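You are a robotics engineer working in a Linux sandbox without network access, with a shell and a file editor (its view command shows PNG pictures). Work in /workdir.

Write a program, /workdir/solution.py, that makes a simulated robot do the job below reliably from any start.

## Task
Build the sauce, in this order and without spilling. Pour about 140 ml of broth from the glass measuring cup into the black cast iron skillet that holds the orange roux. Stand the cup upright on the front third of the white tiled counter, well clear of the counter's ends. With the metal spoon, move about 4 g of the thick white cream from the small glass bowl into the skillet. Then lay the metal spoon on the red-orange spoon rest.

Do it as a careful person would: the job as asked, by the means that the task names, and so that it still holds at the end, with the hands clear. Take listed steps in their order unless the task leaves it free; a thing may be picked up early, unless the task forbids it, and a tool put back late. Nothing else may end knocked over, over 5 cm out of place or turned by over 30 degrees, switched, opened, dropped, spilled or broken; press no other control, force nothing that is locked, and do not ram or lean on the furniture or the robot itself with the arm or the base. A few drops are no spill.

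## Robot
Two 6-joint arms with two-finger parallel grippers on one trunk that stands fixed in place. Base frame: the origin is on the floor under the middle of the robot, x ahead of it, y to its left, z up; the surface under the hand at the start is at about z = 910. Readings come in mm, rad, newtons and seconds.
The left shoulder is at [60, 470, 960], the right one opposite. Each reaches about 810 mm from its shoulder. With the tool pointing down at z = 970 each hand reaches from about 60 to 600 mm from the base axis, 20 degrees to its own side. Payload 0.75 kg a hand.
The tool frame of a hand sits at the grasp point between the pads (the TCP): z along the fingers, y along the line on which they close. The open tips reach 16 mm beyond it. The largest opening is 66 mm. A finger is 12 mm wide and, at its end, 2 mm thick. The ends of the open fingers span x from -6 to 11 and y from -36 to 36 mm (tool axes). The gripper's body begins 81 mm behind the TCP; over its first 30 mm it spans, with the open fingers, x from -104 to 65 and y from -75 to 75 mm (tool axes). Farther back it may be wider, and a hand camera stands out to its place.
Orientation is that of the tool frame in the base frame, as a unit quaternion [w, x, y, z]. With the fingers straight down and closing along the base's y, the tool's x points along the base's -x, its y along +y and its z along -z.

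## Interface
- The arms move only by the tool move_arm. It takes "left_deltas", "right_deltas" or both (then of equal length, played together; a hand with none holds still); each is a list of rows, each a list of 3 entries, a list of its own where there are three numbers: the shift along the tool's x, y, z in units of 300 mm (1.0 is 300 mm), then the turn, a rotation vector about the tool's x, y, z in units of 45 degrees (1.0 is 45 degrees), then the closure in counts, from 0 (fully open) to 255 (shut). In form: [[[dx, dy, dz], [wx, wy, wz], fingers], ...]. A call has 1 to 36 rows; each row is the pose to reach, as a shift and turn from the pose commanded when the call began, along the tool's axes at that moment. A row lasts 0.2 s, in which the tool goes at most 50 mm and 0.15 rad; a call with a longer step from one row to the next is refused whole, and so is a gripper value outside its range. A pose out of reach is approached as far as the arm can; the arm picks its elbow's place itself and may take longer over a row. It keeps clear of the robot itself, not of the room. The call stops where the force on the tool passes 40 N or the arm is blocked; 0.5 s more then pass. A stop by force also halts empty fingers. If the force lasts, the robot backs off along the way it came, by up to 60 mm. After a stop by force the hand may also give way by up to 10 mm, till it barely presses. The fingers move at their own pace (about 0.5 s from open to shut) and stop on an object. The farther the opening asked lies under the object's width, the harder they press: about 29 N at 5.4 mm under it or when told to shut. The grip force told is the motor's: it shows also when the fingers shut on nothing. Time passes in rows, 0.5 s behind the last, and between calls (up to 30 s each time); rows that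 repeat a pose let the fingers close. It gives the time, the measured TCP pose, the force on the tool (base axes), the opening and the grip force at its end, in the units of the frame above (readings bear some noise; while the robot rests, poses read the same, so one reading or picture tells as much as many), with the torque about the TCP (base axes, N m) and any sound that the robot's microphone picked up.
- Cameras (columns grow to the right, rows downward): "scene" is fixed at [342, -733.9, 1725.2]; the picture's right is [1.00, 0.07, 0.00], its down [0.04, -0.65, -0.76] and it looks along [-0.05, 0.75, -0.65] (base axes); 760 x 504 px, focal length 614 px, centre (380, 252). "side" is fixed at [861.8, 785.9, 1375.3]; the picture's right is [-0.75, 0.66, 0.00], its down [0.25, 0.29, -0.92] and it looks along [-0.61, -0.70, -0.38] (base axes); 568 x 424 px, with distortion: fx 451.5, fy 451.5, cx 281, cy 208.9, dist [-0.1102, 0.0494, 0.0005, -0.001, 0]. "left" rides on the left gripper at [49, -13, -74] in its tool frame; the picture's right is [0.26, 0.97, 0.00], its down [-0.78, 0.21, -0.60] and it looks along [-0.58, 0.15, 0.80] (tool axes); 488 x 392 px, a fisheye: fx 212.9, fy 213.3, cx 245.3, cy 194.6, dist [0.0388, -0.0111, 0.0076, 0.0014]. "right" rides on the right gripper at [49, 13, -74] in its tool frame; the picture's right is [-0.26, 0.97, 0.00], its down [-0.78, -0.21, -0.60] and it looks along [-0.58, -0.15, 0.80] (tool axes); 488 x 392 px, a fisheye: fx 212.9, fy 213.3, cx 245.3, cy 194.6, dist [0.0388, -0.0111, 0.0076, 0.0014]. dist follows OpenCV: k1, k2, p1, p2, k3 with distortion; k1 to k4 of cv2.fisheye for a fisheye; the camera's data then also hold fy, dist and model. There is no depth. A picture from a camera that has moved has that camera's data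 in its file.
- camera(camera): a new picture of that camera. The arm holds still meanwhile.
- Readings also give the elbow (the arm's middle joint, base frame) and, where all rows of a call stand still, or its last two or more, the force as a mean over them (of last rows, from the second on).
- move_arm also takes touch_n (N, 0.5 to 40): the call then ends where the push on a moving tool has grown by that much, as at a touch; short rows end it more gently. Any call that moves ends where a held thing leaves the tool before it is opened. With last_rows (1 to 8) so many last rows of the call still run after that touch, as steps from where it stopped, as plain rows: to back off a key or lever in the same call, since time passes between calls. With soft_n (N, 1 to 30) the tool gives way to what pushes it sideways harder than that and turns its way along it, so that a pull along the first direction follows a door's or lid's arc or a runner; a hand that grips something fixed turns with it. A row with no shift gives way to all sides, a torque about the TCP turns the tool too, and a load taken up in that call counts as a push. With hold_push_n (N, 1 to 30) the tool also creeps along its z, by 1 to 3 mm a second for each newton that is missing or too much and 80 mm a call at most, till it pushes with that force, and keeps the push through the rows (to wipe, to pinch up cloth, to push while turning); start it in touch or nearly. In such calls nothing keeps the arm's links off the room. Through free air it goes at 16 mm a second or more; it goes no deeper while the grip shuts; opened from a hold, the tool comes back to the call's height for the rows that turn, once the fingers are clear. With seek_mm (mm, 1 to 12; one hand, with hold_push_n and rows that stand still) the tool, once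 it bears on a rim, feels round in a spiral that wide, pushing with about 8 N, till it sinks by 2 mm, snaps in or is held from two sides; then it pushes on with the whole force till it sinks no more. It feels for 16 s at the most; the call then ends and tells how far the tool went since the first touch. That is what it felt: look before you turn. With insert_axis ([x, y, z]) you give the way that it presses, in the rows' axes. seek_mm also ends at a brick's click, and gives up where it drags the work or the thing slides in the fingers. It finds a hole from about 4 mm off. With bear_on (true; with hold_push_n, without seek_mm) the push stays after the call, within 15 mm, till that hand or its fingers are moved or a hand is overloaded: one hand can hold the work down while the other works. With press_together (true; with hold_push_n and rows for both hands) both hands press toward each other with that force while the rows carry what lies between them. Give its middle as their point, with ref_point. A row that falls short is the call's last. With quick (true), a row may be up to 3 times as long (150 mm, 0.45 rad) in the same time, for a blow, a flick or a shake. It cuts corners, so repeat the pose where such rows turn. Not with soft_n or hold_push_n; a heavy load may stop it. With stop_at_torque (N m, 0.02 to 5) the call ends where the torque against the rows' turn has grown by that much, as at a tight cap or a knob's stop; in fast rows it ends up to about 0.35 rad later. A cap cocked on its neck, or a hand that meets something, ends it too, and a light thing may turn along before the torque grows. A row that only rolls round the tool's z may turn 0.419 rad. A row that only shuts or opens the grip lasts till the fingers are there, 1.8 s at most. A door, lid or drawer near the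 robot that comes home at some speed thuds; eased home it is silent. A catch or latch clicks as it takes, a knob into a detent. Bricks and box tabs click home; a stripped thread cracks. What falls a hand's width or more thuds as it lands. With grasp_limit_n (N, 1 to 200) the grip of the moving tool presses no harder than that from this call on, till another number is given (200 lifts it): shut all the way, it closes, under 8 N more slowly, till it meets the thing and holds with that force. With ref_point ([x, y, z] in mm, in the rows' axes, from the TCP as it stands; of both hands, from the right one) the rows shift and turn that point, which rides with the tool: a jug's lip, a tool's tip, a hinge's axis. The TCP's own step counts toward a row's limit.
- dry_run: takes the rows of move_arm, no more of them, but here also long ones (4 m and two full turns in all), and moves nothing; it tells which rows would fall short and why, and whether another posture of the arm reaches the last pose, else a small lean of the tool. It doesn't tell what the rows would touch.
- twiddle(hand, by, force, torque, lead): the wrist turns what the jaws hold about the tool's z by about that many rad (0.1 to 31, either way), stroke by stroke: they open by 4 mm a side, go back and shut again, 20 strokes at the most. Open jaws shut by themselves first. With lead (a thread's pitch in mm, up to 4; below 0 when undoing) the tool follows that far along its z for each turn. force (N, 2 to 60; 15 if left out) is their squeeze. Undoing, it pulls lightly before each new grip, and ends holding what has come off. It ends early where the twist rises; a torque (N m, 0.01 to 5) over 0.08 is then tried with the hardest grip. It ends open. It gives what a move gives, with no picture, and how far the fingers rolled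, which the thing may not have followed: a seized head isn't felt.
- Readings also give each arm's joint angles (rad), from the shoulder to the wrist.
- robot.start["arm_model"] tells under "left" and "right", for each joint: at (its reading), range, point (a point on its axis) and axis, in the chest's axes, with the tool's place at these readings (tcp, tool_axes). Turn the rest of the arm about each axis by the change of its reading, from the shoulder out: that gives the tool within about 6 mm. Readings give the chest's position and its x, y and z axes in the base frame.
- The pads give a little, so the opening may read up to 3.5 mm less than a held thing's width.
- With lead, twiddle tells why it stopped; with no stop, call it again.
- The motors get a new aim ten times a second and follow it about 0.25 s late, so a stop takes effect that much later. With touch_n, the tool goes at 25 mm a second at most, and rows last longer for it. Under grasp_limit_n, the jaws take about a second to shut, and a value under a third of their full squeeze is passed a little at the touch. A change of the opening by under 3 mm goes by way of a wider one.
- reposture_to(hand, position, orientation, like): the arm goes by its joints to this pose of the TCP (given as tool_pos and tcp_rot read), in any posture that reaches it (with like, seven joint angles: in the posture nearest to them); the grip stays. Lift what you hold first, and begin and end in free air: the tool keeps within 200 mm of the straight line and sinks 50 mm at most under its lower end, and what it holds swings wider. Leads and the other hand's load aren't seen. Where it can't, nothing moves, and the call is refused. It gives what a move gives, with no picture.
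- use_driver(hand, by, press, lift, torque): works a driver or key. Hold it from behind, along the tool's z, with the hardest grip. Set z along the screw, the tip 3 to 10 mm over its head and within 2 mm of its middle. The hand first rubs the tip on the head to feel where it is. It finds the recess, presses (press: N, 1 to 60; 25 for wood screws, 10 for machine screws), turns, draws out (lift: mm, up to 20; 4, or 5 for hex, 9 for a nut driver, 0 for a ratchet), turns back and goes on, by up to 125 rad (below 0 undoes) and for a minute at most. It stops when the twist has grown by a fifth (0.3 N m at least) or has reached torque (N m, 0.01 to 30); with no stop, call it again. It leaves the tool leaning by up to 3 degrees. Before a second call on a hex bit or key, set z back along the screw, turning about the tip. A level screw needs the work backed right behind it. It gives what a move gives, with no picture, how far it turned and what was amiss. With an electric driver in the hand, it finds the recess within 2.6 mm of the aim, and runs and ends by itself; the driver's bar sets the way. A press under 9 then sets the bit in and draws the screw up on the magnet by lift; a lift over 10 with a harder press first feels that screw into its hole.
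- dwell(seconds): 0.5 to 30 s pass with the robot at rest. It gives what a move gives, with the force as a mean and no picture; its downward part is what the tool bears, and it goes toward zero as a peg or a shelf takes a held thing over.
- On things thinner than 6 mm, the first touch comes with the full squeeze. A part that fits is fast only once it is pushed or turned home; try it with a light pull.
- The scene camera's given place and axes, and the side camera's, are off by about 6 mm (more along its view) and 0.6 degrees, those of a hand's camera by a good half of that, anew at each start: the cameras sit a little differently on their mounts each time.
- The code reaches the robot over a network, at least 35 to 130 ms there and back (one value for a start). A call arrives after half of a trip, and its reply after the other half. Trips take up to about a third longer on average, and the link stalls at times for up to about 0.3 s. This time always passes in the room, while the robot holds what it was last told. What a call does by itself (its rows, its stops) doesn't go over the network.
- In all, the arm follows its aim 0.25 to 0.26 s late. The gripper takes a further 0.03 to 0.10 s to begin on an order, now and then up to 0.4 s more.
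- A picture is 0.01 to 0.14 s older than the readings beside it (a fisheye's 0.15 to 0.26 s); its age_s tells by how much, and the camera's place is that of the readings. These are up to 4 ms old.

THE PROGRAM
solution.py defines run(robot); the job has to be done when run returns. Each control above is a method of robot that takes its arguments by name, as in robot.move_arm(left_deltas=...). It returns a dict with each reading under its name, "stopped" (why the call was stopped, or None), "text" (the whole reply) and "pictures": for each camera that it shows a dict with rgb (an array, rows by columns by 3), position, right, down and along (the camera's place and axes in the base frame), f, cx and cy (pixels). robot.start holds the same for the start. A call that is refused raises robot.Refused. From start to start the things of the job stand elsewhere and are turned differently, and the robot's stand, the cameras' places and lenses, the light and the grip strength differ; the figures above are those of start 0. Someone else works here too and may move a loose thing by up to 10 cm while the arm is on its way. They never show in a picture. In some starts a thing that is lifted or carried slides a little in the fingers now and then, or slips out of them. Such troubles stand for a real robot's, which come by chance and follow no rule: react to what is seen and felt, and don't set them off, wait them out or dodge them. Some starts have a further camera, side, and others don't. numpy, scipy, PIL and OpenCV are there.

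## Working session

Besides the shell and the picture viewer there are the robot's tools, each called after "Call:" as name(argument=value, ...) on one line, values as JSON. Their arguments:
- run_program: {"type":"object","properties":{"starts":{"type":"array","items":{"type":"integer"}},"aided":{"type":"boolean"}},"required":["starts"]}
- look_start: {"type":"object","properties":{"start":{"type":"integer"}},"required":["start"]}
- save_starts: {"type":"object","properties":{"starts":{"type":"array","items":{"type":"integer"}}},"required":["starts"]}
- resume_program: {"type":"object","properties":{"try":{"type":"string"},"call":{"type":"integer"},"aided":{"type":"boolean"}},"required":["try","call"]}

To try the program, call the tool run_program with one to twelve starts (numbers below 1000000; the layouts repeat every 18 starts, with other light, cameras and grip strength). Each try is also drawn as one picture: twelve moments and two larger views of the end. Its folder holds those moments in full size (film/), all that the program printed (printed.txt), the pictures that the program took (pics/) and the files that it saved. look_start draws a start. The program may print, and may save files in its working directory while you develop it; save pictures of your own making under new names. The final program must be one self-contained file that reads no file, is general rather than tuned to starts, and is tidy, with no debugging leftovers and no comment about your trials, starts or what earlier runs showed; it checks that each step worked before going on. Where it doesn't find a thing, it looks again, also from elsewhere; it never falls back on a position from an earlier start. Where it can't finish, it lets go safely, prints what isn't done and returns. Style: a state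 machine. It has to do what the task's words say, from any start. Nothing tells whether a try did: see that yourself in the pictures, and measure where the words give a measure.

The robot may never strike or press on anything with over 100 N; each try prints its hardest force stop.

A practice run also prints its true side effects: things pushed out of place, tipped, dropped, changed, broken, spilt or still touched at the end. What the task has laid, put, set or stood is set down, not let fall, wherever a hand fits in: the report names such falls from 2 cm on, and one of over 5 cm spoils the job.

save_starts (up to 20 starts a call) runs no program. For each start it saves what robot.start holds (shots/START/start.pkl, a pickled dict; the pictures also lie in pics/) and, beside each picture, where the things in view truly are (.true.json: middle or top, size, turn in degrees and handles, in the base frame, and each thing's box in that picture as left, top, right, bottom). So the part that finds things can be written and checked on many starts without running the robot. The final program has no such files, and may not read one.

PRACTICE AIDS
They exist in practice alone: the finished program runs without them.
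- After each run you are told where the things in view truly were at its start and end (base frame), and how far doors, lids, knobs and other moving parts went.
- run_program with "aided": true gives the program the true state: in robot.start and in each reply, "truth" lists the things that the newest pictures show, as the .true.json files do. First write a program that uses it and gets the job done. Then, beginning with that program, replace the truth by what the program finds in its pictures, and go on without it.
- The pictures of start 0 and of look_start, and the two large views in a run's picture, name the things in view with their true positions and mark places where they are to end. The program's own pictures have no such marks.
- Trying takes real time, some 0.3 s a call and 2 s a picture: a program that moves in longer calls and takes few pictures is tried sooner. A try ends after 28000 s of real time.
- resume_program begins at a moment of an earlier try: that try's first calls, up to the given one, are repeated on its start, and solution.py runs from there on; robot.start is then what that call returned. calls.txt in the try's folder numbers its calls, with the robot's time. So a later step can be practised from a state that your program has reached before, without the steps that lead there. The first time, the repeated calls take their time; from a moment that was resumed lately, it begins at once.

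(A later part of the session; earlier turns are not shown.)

View /workdir/dev/m1.png

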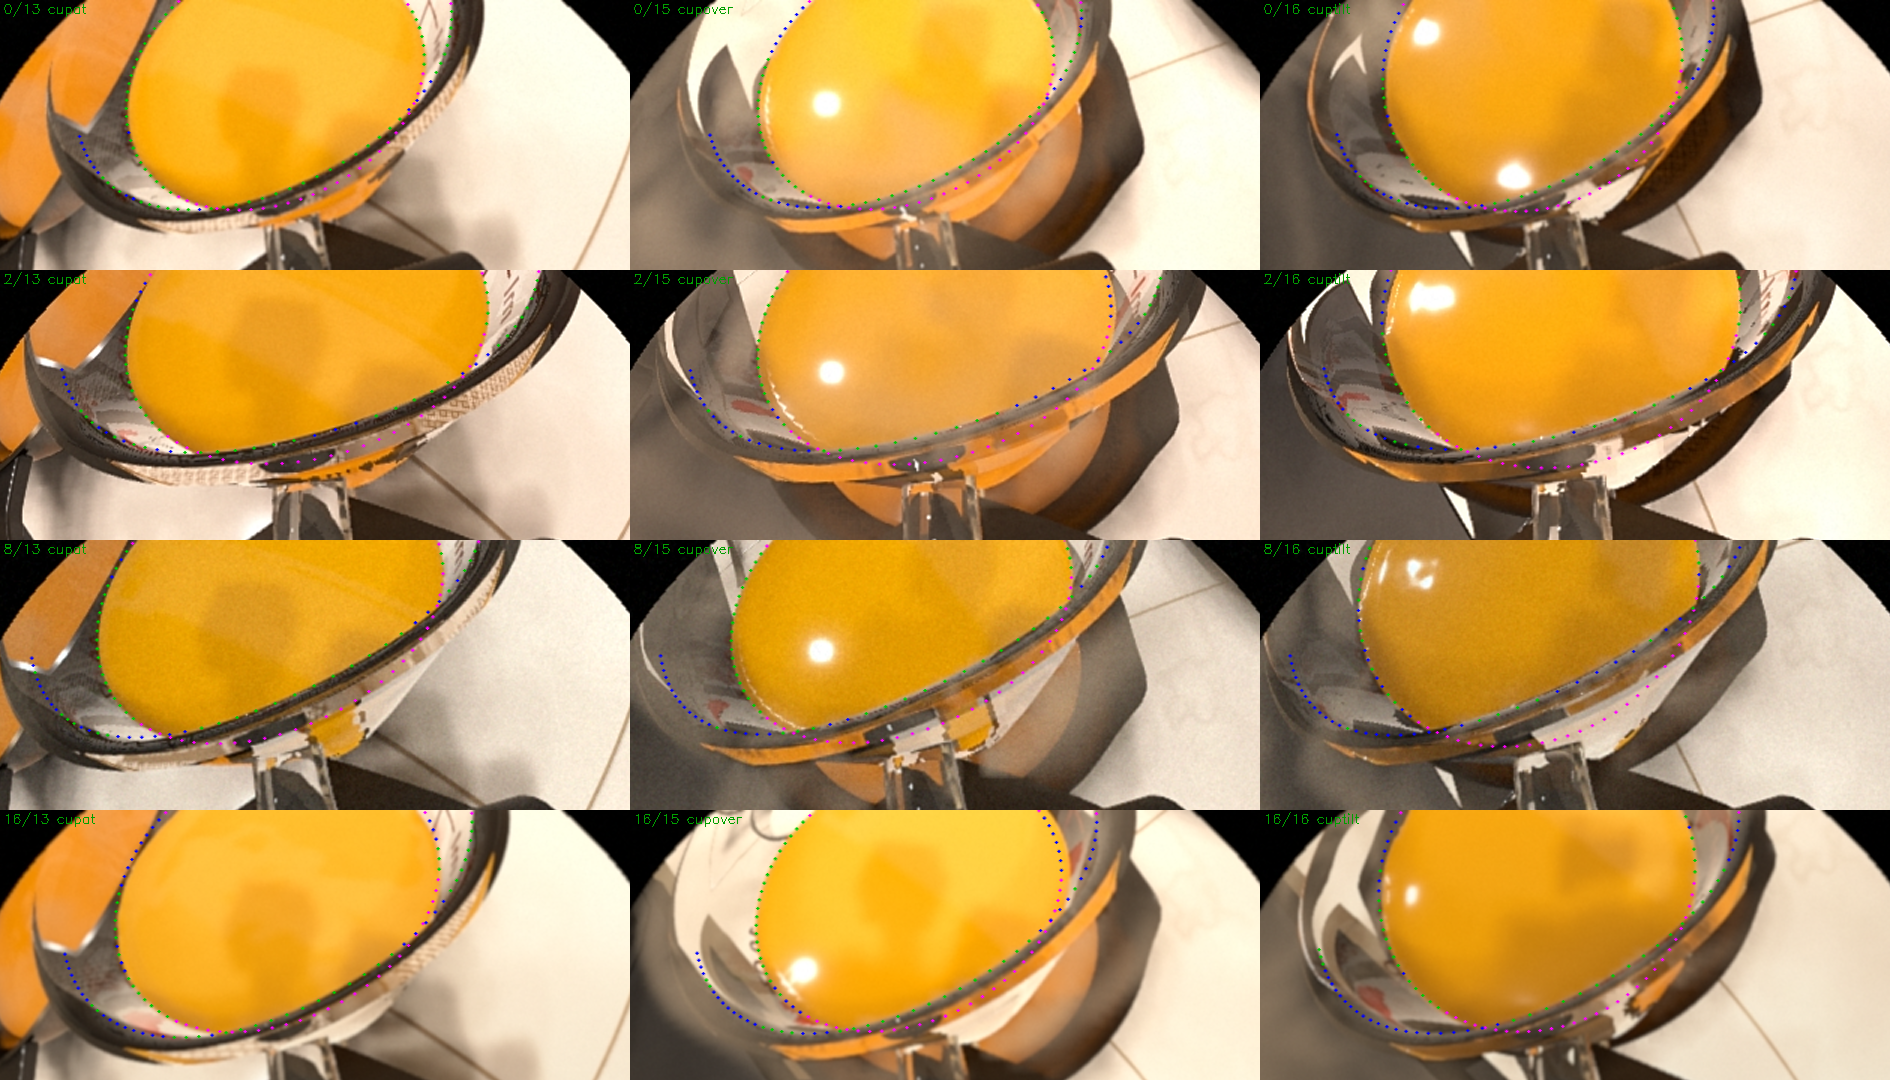

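```bash
cd /workdir; ls; ls src dev; wc -l src/*.py dev/*.py; cat src/a_base.py src/c_fit.py
```

```text
dev
pics
runs
shots
solution.py
src
start0
dev:
__pycache__
arm3.py
cal.py
crop.py
cup.png
cupm.py
cupm2.py
cupm3.py
des.py
fake.py
fing.py
lib.py
list.py
m1.png
m2.png
manh.py
mont.py
multi.py
pics.py
rect.py
scenes0.png
scenes1.png
scenes2.png
sp.py
t1.py
t10.py
t2.py
t3.py
t4.py
t5.py
t6.py
t7.py
t8.py
t9.py
v.py

src:
a_base.py
b_arm.py
c_fit.py
d_cup.py
x1.py
z_rec.py
  160 src/a_base.py
  270 src/b_arm.py
  103 src/c_fit.py
   64 src/d_cup.py
   69 src/x1.py
   54 src/z_rec.py
   84 dev/arm3.py
   32 dev/cal.py
   17 dev/crop.py
   15 dev/cupm.py
   21 dev/cupm2.py
   17 dev/cupm3.py
   20 dev/des.py
   29 dev/fake.py
   58 dev/fing.py
  160 dev/lib.py
    8 dev/list.py
   63 dev/manh.py
   12 dev/mont.py
   10 dev/multi.py
   13 dev/pics.py
   17 dev/rect.py
   19 dev/sp.py
   10 dev/t1.py
   13 dev/t10.py
   23 dev/t2.py
   20 dev/t3.py
    4 dev/t4.py
   11 dev/t5.py
   12 dev/t6.py
   26 dev/t7.py
   17 dev/t8.py
   17 dev/t9.py
   62 dev/v.py
 1530 total
"""Builds the sauce: pours the broth, stands the cup, adds the cream, lays the spoon on its rest.

Lengths are in mm, volumes in ml, masses in g. Named angles (yaw, pitch, roll, tilt) are in
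degrees; joint angles and rotation vectors are in radians.
"""
import copy

import cv2
import numpy as np
from scipy.spatial.transform import Rotation

BROTH_ML = 140.0
CREAM_G = 4.0
COUNTER_Z = 910.0
UP = np.array([0.0, 0.0, 1.0])


class Trouble(Exception):
    """A step did not work."""


# ---------------------------------------------------------------- geometry

def turn(vector):
    return Rotation.from_rotvec(np.asarray(vector, float)).as_matrix()


def turn_vector(matrix):
    return Rotation.from_matrix(matrix).as_rotvec()


def attitude(yaw, pitch=0.0, roll=0.0):
    """Axes whose x heads to yaw and dips by pitch, rolled about that x."""
    return Rotation.from_euler("ZYX", [yaw, pitch, roll], degrees=True).as_matrix()


def tool_axes(yaw, pitch, roll=0.0):
    """Fingers heading to yaw and dipping by pitch; with no roll the camera is underneath."""
    return attitude(yaw, pitch + 90) @ attitude(roll)


def heading(yaw):
    return attitude(yaw)[:, 0]


def bearing(vector):
    return float(np.degrees(np.arctan2(vector[1], vector[0])))


def wrap(angle):
    return (angle + 180.0) % 360.0 - 180.0


def unit(vectors):
    return vectors / (np.linalg.norm(vectors, axis=-1, keepdims=True) + 1e-12)


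def apart(a, b):
    """The level distance between two points."""
    return float(np.hypot(a[0] - b[0], a[1] - b[1]))


def grid(*ranges):
    return np.stack(np.meshgrid(*ranges), -1).reshape(-1, len(ranges)).astype(float)


def ease(count):
    t = np.arange(1, count + 1) / count
    return t * t * (3 - 2 * t)


class Pose:
    """A place and a set of axes; a @ b chains them, and pose(points) maps points."""

    def __init__(self, pos, rot=None):
        self.pos = np.array(pos, float)
        self.rot = np.eye(3) if rot is None else rot

    def __call__(self, points):
        return np.asarray(points, float) @ self.rot.T + self.pos

    def __matmul__(self, other):
        return Pose(self(other.pos), self.rot @ other.rot)

    @classmethod
    def placing(cls, point, place, rot):
        """The pose with these axes that has one of its own points at a given place."""
        return cls(np.asarray(place, float) - rot @ np.asarray(point, float), rot)

    def inverse(self):
        return Pose(-self.rot.T @ self.pos, self.rot.T)

    def shifted(self, shift):
        return Pose(self.pos + shift, self.rot)

    def angle_to(self, other):
        return float(np.linalg.norm(turn_vector(self.rot.T @ other.rot)))

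    @property
    def yaw(self):
        return bearing(self.rot[:, 0])

    @property
    def pitch(self):
        return float(np.degrees(np.arctan2(-self.rot[2, 0], self.rot[2, 2])))


# ---------------------------------------------------------------- pictures

class View:
    """A picture of a hand's fisheye camera, with the joint angles and poses it was taken at."""

    def __init__(self, picture, angles):
        self.rgb = np.asarray(picture["rgb"], np.float32)
        self.angles, self.tool, self.pose = angles, None, None
        self.focal = np.array([picture["f"], picture.get("fy", picture["f"])])
        self.centre = np.array([picture["cx"], picture["cy"]])
        self.dist = np.r_[1.0, picture["dist"]][::-1]
        lit = (cv2.blur(self.rgb.max(-1), (3, 3)) > 10).astype(np.uint8)
        self.clear = self.lit = cv2.erode(lit, np.ones((7, 7), np.uint8), borderValue=0) > 0

    def pixels_of(self, rays):
        across = np.hypot(rays[..., 0], rays[..., 1]) + 1e-9
        angle = np.arctan2(across, rays[..., 2])
        bent = angle * np.polyval(self.dist, angle ** 2)
        return rays[..., :2] * (bent / across)[..., None] * self.focal + self.centre

    def project(self, points):
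        return self.pixels_of(self.pose.inverse()(points))


def sample(image, pixels):
    """The image's values at an array (rows, columns, 2) of pixels; zero outside it."""
    pixels = pixels.astype(np.float32)
    return cv2.remap(np.asarray(image, np.float32), pixels[..., 0], pixels[..., 1], cv2.INTER_LINEAR)


def straight_edges(view):
    """The planes through the camera and each straight edge: normals, lengths, middle rays."""
    grey = np.sqrt(view.rgb[..., 1:].mean(-1) * 255)
    detector = cv2.createLineSegmentDetector(cv2.LSD_REFINE_STD, 0.8, 0.6, 1.2)
    focal, half = 260.0, 300
    u, v = np.meshgrid(np.arange(-half, half + 1.0), np.arange(-half, half + 1.0))
    grid = np.dstack([u, v, np.full(u.shape, focal)])
    found = [np.zeros((0, 2, 3))]
    for aside in ([-0.45, -0.6, 0], [-0.45, 0.6, 0], [0.45, -0.6, 0], [0.45, 0.6, 0]):
        flat = sample(grey, view.pixels_of(grid @ turn(aside).T)).astype(np.uint8)
        lines = detector.detect(flat)[0]
        if lines is not None:
            ends = np.dstack([lines.reshape(-1, 2, 2) - half, np.full((len(lines), 2), focal)])
            found.append(unit(ends @ turn(aside).T))
    ends = np.concatenate(found)
    normals = np.cross(ends[:, 0], ends[:, 1])
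    lengths = np.linalg.norm(normals, axis=1)
    if not len(ends):
        return normals, lengths, normals
    keep = (lengths > 0.18) & (sample(view.clear, view.pixels_of(ends)) > 0.5).all(1)
    return unit(normals[keep]), lengths[keep], unit(ends[keep].mean(1))


# ---------------------------------------------------------------- fitting outlines

def brightness(view):
    return view.rgb.max(-1) / 255


def warmth(view):
    """Near 1 for broth, roux and the spoon rest; near 0 for white, grey and black."""
    red, blue = view.rgb[..., 0], view.rgb[..., 2]
    return (red - blue) / (red + 40)


def circle(radius, z, count=72, span=(0, 360)):
    """Points of a level circle, anticlockwise from above."""
    angles = np.radians(np.linspace(*span, count))
    return np.column_stack([radius * np.cos(angles), radius * np.sin(angles), np.full(count, float(z))])


def polyline(corners, spacing):
    corners = np.asarray(corners, float)
    way = np.r_[0, np.cumsum(np.linalg.norm(np.diff(corners, axis=0), axis=1))]
    at = np.linspace(0, way[-1], int(way[-1] / spacing) + 2)
    return np.column_stack([np.interp(at, way, corners[:, k]) for k in range(3)])


class Edge:
    """A curve that should lie on an edge of an image.

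    curve(values) gives its points, anticlockwise as the camera sees them. Outwards the image
    rises (sign 1), falls (-1) or does either (0). shown(values) tells which points nothing hides.
    """

    def __init__(self, view, image, curve, sign, contrast=0.04, shown=None):
        self.view, self.curve, self.sign, self.contrast, self.shown = view, curve, sign, contrast, shown
        self.image = cv2.GaussianBlur(np.asarray(image, np.float32), (0, 0), 0.7)

    def pixels(self, values):
        pixels = self.view.project(self.curve(values))
        return (pixels[1:] + pixels[:-1]) / 2

    def across(self, values, offsets):
        """The curve's pixels, its outward normals, and pixels at these offsets along them."""
        pixels = self.view.project(self.curve(values))
        middles, normals = (pixels[1:] + pixels[:-1]) / 2, unit(np.diff(pixels, axis=0))[:, ::-1] * [-1, 1]
        return middles, normals, middles[:, None] + normals[:, None] * np.asarray(offsets)[:, None]

    def strength(self, values, gap):
        lines = self.across(values, [-gap, gap])[2]
        rise = np.diff(sample(self.image, lines))[:, 0] * (sample(self.view.clear, lines) > 0.5).all(1)
        return float(np.mean(np.abs(rise) if self.sign == 0 else self.sign * rise))

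    def search(self, values, reach):
        """For each point: its outward normal, the edge's pixel, whether it is in view, and its weight."""
        offsets = np.arange(-reach - 1.5, reach + 1.6, 0.5)
        middles, normals, lines = self.across(values, offsets)
        visible = (sample(self.view.clear, lines)[:, np.abs(offsets) <= 3] > 0.5).all(1)
        if self.shown is not None:
            shown = self.shown(values)
            visible &= shown[1:] & shown[:-1]
        profile = sample(self.image, lines)
        rise = (profile[:, 4:] - profile[:, :-4]) * (sample(self.view.clear, lines[:, 2:-2]) > 0.5)
        rise, offsets = np.abs(rise) if self.sign == 0 else self.sign * rise, offsets[2:-2]
        before, at, after = rise[:, :-2], rise[:, 1:-1], rise[:, 2:]
        merit = (at >= before) * (at > after) * np.sqrt(np.maximum(at, 0)) / (1 + (offsets[1:-1] / reach) ** 2)
        pick = np.arange(len(merit)), merit.argmax(1)
        finer = (after - before)[pick] / (4 * np.maximum((2 * at - before - after)[pick], 1e-6))
        found = middles + normals * (offsets[1:-1][pick[1]] + np.clip(finer, -0.25, 0.25))[:, None]
        weight = np.clip(at[pick] / self.contrast - 0.5, 0, 1) * (merit[pick] > 0) * visible
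        return normals, found, visible, weight


class Fit:
    """Moves a model's values until its curves lie on their edges.

    support tells for each edge what share of its points in view found it, and seen what share is in view.
    """

    def __init__(self, edges, start, spread, reaches=(10, 7, 5, 3, 2, 2)):
        start, spread = np.array(start, float), np.array(spread, float)
        values = start.copy()
        for reach in reaches:
            searches = [edge.search(values, reach) for edge in edges]
            normals, found, _, weights = (np.concatenate(part) for part in zip(*searches))

            def misses(at):
                return ((np.concatenate([edge.pixels(at) for edge in edges]) - found) * normals).sum(1)

            miss = misses(values)
            slope = np.column_stack([misses(values + 0.01 * step) - miss for step in np.diag(spread)]) / 0.01
            shift = np.zeros(len(values))
            for width in (1.0, 0.6, 0.4, 0.3):
                weight = weights / (1 + ((miss + slope @ shift) / (width * reach)) ** 2) ** 2 / (0.5 * reach) ** 2
                shift = -np.linalg.solve((slope.T * weight) @ slope + np.eye(len(values)),
                                         slope.T @ (weight * miss) + (values - start) / spread)
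            values = values + shift * spread
        self.values, self.support, self.seen = values, [], []
        for edge in edges:
            normals, found, visible, weight = edge.search(values, 2)
            near = np.abs(((edge.pixels(values) - found) * normals).sum(1)) < 1.2
            self.support.append(float((weight * near).sum() / max(visible.sum(), 1)))
            self.seen.append(float(visible.mean()))
```

```bash
cd /workdir; cat src/b_arm.py src/d_cup.py
```

```text
# ---------------------------------------------------------------- arms

JOINTS = [0, 1, 3, 4, 5, 6]
OPEN, SHUT = 0, 255
FINGERTIP = np.array([5.3, 0.0, 16.0])
FINGER_END = np.array([[15.6, 44.2, -10], [10.4, 32.9, 16], [0.3, 32.8, 16], [-8.4, 35.0, -10]])
FINGER = np.vstack([[[-25, 95, -70], [10, 95, -55], [24, 72, -30], [25, 60, -22], [17.5, 48, -19]], FINGER_END,
                    [[-28, 39, -68], [-25, 95, -70]]])
BODY_ROW = 330


def fit_mount(views, mount):
    """The camera's pose on the hand, from the ends of the open fingers against the brightest background."""
    view = copy.copy(views[0])
    view.pose, view.clear = mount, view.lit
    image = np.max([brightness(each) for each in views], 0)

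    def moved(values):
        return mount @ Pose(values[:3], turn(values[3:]))

    def finger(side):
        outline = polyline(FINGER_END * [1, side, 1], 2.5)[::side]
        return Edge(view, image, lambda values: (mount @ moved(values).inverse())(outline), 1, 0.1)

    edges = [finger(1), finger(-1)]
    trials = grid(range(-6, 7, 2), range(-6, 7, 2), range(-15, 16, 3), [0], [0], [0])
    start = max(trials, key=lambda values: sum(edge.strength(values, 2.0) for edge in edges))
    fit = Fit(edges, start, [3, 3, 6, 0.005, 0.005, 0.005], (5, 3, 2, 2))
    if min(fit.support) < 0.5:
        raise Trouble("the fingers do not show against the counter")
    return moved(fit.values)


def fit_offsets(chain, mount, views):
    """Six joint offsets and a turn of the camera that make the room's straight edges square."""
    spread = np.radians([0.8, 0.4, 0.4, 3.0, 3.0, 3.0, 0.2, 0.2, 0.2])
    edges = [straight_edges(view) for view in views]
    lengths = np.concatenate([length for _, length, _ in edges])
    if len(lengths) < 30:
        raise Trouble("too few straight edges are in view")

    def state(offsets):
        parts = []
        for view, (normals, _, middles) in zip(views, edges):
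            tool, slope = chain.motion(view.angles + offsets[:6])
            rot = tool.rot @ turn(offsets[6:]) @ mount.rot
            planes = normals @ rot.T
            parts.append((planes, np.cross(planes[:, None], np.eye(3)) @ np.hstack([slope[3:], tool.rot]),
                          middles @ rot.T))
        planes, slopes, middles = (np.concatenate(part) for part in zip(*parts))
        return planes, slopes, np.hypot(0.0012 / lengths[:, None] * np.sqrt(1 - middles ** 2), 0.002)

    offsets, rows = np.zeros(9), np.arange(len(lengths))
    planes, slopes, sigma = state(offsets)
    trials = np.radians(grid(*[np.arange(-10.5, 11, 1.5)] * 3))
    miss = (planes + np.einsum("nkj,tj->tnk", slopes[..., 3:6], trials)) / np.hypot(sigma, 0.016)
    offsets[3:6] = trials[(np.exp(-0.5 * miss ** 2).max(-1) @ lengths ** 1.5).argmax()]
    for step in range(25):
        planes, slopes, sigma = state(offsets)
        width = np.hypot(sigma, 0.016 * 0.8 ** step)
        axis = np.abs(planes / width).argmin(1)
        miss, width, slope = planes[rows, axis], width[rows, axis], slopes[rows, axis]
        weight = np.exp(-0.125 * (miss / width) ** 2) / width ** 2
        offsets -= np.linalg.solve((slope.T * weight) @ slope + np.diag(spread ** -2),
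                                   slope.T @ (weight * miss) + offsets / spread ** 2)
    return offsets


class Chain:
    """The kinematics of one arm."""

    def __init__(self, start, side):
        model = start["arm_model"][side]
        chest = Pose(start["chest position"], np.array(start["chest axes"]).T)
        self.zero = np.array(model["at"])[JOINTS]
        self.low, self.high = np.array(model["range"])[JOINTS].T
        self.points = chest(np.array(model["point"])[JOINTS])
        self.axes = unit(np.array(model["axis"])[JOINTS] @ chest.rot.T)
        self.tool = chest @ Pose(model["tcp"], turn(turn_vector(np.array(model["tool_axes"]).T)))
        self.shoulder = self.points[0]

    def motion(self, angles):
        """The tool's pose and its Jacobian."""
        link, axes, points = Pose([0, 0, 0]), [], []
        turns = turn(self.axes * (angles - self.zero)[:, None])
        for axis, point, rot in zip(self.axes, self.points, turns):
            axes.append(link.rot @ axis)
            points.append(link(point))
            link = link @ Pose.placing(point, point, rot)
        tool = link @ self.tool
        return tool, np.hstack([np.cross(axes, tool.pos - points), axes]).T

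    def forward(self, angles):
        return self.motion(angles)[0]

    def inverse(self, goal, seed, margin=0.0):
        """The joint angles nearest to the goal, and whether they reach it."""
        angles, scale = np.array(seed, float), np.array([300, 300, 300, 1, 1, 1.0])
        for _ in range(40):
            tool, slope = self.motion(angles)
            miss = np.r_[goal.pos - tool.pos, turn_vector(goal.rot @ tool.rot.T)] / scale
            if np.abs(miss).max() < 2e-4:
                break
            slope = slope / scale[:, None]
            step = slope.T @ np.linalg.solve(slope @ slope.T + 1e-4 * np.eye(6), miss)
            step *= min(1, 0.4 / (np.abs(step).max() + 1e-12))
            angles = np.clip(angles + step, self.low + margin, self.high - margin)
        return angles, np.abs(miss).max() < 1e-3


class Arm:
    """Moves one hand in true coordinates, making up for joint offsets, sag and friction."""

    FRICTION_BAND = np.array([0.005, 0.011, 0.008, 0.005, 0.005, 0.006])

    def __init__(self, robot, side):
        self.robot, self.side = robot, side
        self.chain = Chain(robot.start, side)
        self.reply, self.grip = robot.start, OPEN
        self.offsets = np.zeros(6)
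        self.lag = np.column_stack([np.zeros(6), self.FRICTION_BAND])
        self.lag_cov = np.array([np.diag([0.006 ** 2, 0.002 ** 2])] * 6)
        self.sense = np.zeros(6)
        self.commanded, self.aim = self.reading(), self.reading()
        picture = robot.start["pictures"][side]
        axes = turn(turn_vector(np.column_stack([picture["right"], picture["down"], picture["along"]])))
        self.mount = Pose([48.7, 13.0 if side == "right" else -13.0, -74.0], self.pose().rot.T @ axes)

    def reading(self):
        w, x, y, z = self.reply[f"{self.side}_tcp_rot"]
        told = Pose(self.reply[f"{self.side}_tool_pos"], Rotation.from_quat([x, y, z, w]).as_matrix())
        return self.chain.inverse(told, np.array(self.reply[f"{self.side}_joint angles"])[JOINTS], -0.1)[0]

    def pose(self):
        return self.chain.forward(self.reading() + self.offsets)

    def goal(self):
        return self.chain.forward(self.aim)

    def width(self):
        return self.reply[f"{self.side}_width"]

    def look(self):
        picture = self.robot.camera(camera=self.side)["pictures"][self.side]
        view = View(picture, self.reading())
        self.place(view)
        return view

    def place(self, view):
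        """Gives a view its pose, and hides the fingers in it."""
        view.tool = self.chain.forward(view.angles + self.offsets)
        view.pose = view.tool @ self.mount
        view.clear = view.lit & ~self.finger_mask(view)

    def finger_mask(self, view):
        mask = np.zeros(view.lit.shape, np.uint8)
        for side in (1, -1):
            outline = (FINGER - [0, (66 - self.width()) / 2, 0]) * [1, side, 1]
            pixels = view.project(view.tool(polyline(outline, 4)))
            cv2.fillPoly(mask, [np.round(pixels).astype(np.int32)], 1)
        mask[BODY_ROW:] = 1
        return cv2.dilate(mask, np.ones((7, 7), np.uint8)) > 0

    def calibrate(self, views):
        """Finds the camera's place from the open fingers, and the joint offsets from the room's edges."""
        self.mount = fit_mount(views, self.mount)
        for view in views:
            self.place(view)
        found = fit_offsets(self.chain, self.mount, views)
        self.aim = self.aim + found[:6] - self.offsets
        self.offsets = found[:6]
        self.mount = Pose.placing(self.mount.inverse()(FINGERTIP), FINGERTIP, turn(found[6:]) @ self.mount.rot)
        for view in views:
            self.place(view)

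    def solve(self, goal, margin=0.08):
        """Joint angles for a pose, elbow up; None where there are none."""
        swing = np.sign(self.chain.axes[0, 2]) * np.radians(bearing(goal.pos - self.chain.shoulder))
        for roll in (self.aim[5], -2, 0, 2):
            angles, reached = self.chain.inverse(goal, [swing, 0, 1.5, 0, 1.3, roll], margin)
            if reached and abs(angles[3]) < 2.2:
                return angles
        return None

    def send(self, commands, **options):
        """Plays joint commands as rows; tells whether all of them ran."""
        limit = np.array([47, 0.14]) * (3 if options.get("quick") else 1)
        rows, last = [], self.commanded
        for angles in commands:
            a, b = self.chain.forward(last), self.chain.forward(angles)
            excess = (np.array([np.linalg.norm(b.pos - a.pos), a.angle_to(b)]) / limit).max()
            parts = 1 if excess < 1 else int(np.ceil(1.3 * excess))
            rows += [last + (angles - last) * (k + 1) / parts for k in range(parts)]
            last = angles
        for first in range(0, len(rows), 36):
            back = self.chain.forward(self.commanded).inverse()
            steps = [back @ self.chain.forward(angles) for angles in rows[first:first + 36]]
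            deltas = [[(step.pos / 300).tolist(), (turn_vector(step.rot) * 4 / np.pi).tolist(), self.grip]
                      for step in steps]
            self.reply = self.robot.move_arm(**{f"{self.side}_deltas": deltas}, **options)
            self.commanded = rows[first:first + 36][-1]
            if self.reply["stopped"] or "out of reach" in self.reply["text"]:
                self.commanded = self.reading()
                self.aim = self.commanded + self.offsets
                self.lag_cov[:, 0, 0] += 0.01 ** 2
                return False
        return True

    def follow(self, aims, hold=1, learn=True, **options):
        """Follows true joint angles, and learns from the lag that is left at the end."""
        before = last = self.reading() + self.offsets
        commands = []
        for aim in aims:
            moved = np.abs(aim - last) > 0.0015
            self.sense = np.where(moved, np.sign(aim - last), self.sense)
            last = np.where(moved, aim, last)
            commands.append(aim - self.offsets - self.lag[:, 0] + 0.85 * self.sense * self.lag[:, 1])
        self.aim = aims[-1]
        if not self.send(commands + commands[-1:] * hold, **options):
            raise Trouble(f"the {self.side} arm was stopped ({self.reply['stopped'] or 'out of reach'})")
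        if learn:
            lag = self.reading() - self.commanded
            self.lag_cov[:, 0, 0] += (0.002 + 0.01 * min(0.5, np.abs(self.aim - before)[1:].max())) ** 2
            for joint, cov in enumerate(self.lag_cov):
                row = np.array([1, -self.sense[joint]])
                gain = cov @ row / (row @ cov @ row + 0.002 ** 2)
                self.lag[joint] += gain * (lag[joint] - row @ self.lag[joint])
                cov -= np.outer(gain, row @ cov)

    def trace(self, poses, **options):
        """Goes through tool poses, one to a row."""
        aims = [self.aim]
        for pose in poses:
            angles, reached = self.chain.inverse(pose, aims[-1])
            if not reached:
                raise Trouble(f"the {self.side} arm cannot reach {np.round(pose.pos)}")
            aims.append(angles)
        self.follow(aims[1:], **options)

    def go(self, goal, about=(0, 0, 0), step=35.0, swivel=0.11, **options):
        """Moves so that one point of the tool's frame runs along a straight line."""
        start = self.goal()
        a, b, twist = start(about), goal(about), turn_vector(start.rot.T @ goal.rot)
        way = np.linalg.norm(b - a) + np.linalg.norm(about) * np.linalg.norm(twist)
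        count = int(np.ceil(1.5 * max(1, way / step, np.linalg.norm(twist) / swivel)))
        self.trace([Pose.placing(about, a + (b - a) * t, start.rot @ turn(twist * t)) for t in ease(count)],
                   **options)

    def swing(self, goal, pace=1.0):
        """Moves through free air by the joints."""
        end = self.solve(goal)
        if end is None:
            raise Trouble(f"the {self.side} arm cannot reach {np.round(goal.pos)}")
        poses = [self.chain.forward(self.aim + (end - self.aim) * t) for t in np.linspace(0, 1, 21)]
        rows = 20 * max(max(np.linalg.norm(a.pos - b.pos) / 100, a.angle_to(b) / 0.35)
                        for a, b in zip(poses, poses[1:]))
        self.follow([self.aim + (end - self.aim) * t for t in ease(int(1.5 * rows / pace) + 2)], quick=True)

    def settle(self, within=1.5):
        for _ in range(3):
            now, goal = self.pose(), self.goal()
            if np.linalg.norm(now.pos - goal.pos) < within and now.angle_to(goal) < 0.012:
                break
            self.follow([self.aim])

    def set_grip(self, grip, rows=3):
        self.grip = grip
        self.send([self.commanded] * rows)


# ---------------------------------------------------------------- the cup and its broth
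# The cup's frame stands on the middle of its foot, with x toward the spout.

CUP_RIM = (47.8, 96.8)
CUP_BEAD = (45.6, 95.2, 2.3)
CUP_LIP = np.array([56.0, 0.0, 96.0])
CUP_TAPER = 0.108
CUP_PINCH = np.array([-46.3, 0.0, 34.0])


def cup_radius(level):
    return 33.5 + CUP_TAPER * level


def cup_volume(level):
    return np.pi * (cup_radius(level) ** 3 - cup_radius(8) ** 3) / (3000 * CUP_TAPER)


def held_volume(tilt):
    """What the cup can hold when it is tipped toward its spout."""
    slope = np.tan(np.radians(tilt))
    swell = (1 - (CUP_TAPER * slope) ** 2) ** -0.5
    level = CUP_LIP[2] - CUP_LIP[0] * slope
    return cup_volume(level + cup_radius(level) * (swell - 1) / CUP_TAPER)


def tilt_holding(volume):
    tilts = np.linspace(65, 0, 131)
    return float(np.interp(volume, held_volume(tilts), tilts))


def broth_ring(cup, level):
    """Where the broth's surface meets the wall, in the cup's frame."""
    ring, up = circle(1, 0, 90), cup.rot[2]
    drop = ring @ up / up[2]
    radius = cup_radius(level) / (1 + CUP_TAPER * drop)
    return ring * radius[:, None] + np.outer(level - radius * drop, UP)


def broth_edge(view, state):
    """The edge of the broth, as far as it is seen through the cup's mouth; state(values) is (pose, level)."""
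    def ring(values):
        cup, level = state(values)
        return cup(broth_ring(cup, level))

    def shown(values):
        back = state(values)[0].inverse()
        points, eye = back(ring(values)), back(view.pose.pos)
        mouth = points + (eye - points) * ((CUP_RIM[1] - points[:, 2]) / (eye[2] - points[:, 2]))[:, None]
        return np.linalg.norm(mouth[:, :2], axis=1) < 43

    return Edge(view, warmth(view), ring, -1, 0.1, shown)


def bead_edge(view, state, bead=CUP_BEAD):
    """The inner outline of the rim's near side, which is dark against the broth."""
    middle = circle(*bead[:2], 50, (105, 255))
    along = np.cross(UP, middle)

    def outline(values):
        cup = state(values)[0]
        return cup(middle + bead[2] * unit(np.cross(cup.inverse()(view.pose.pos) - middle, along)))

    return Edge(view, brightness(view), outline, -1, 0.1)
```

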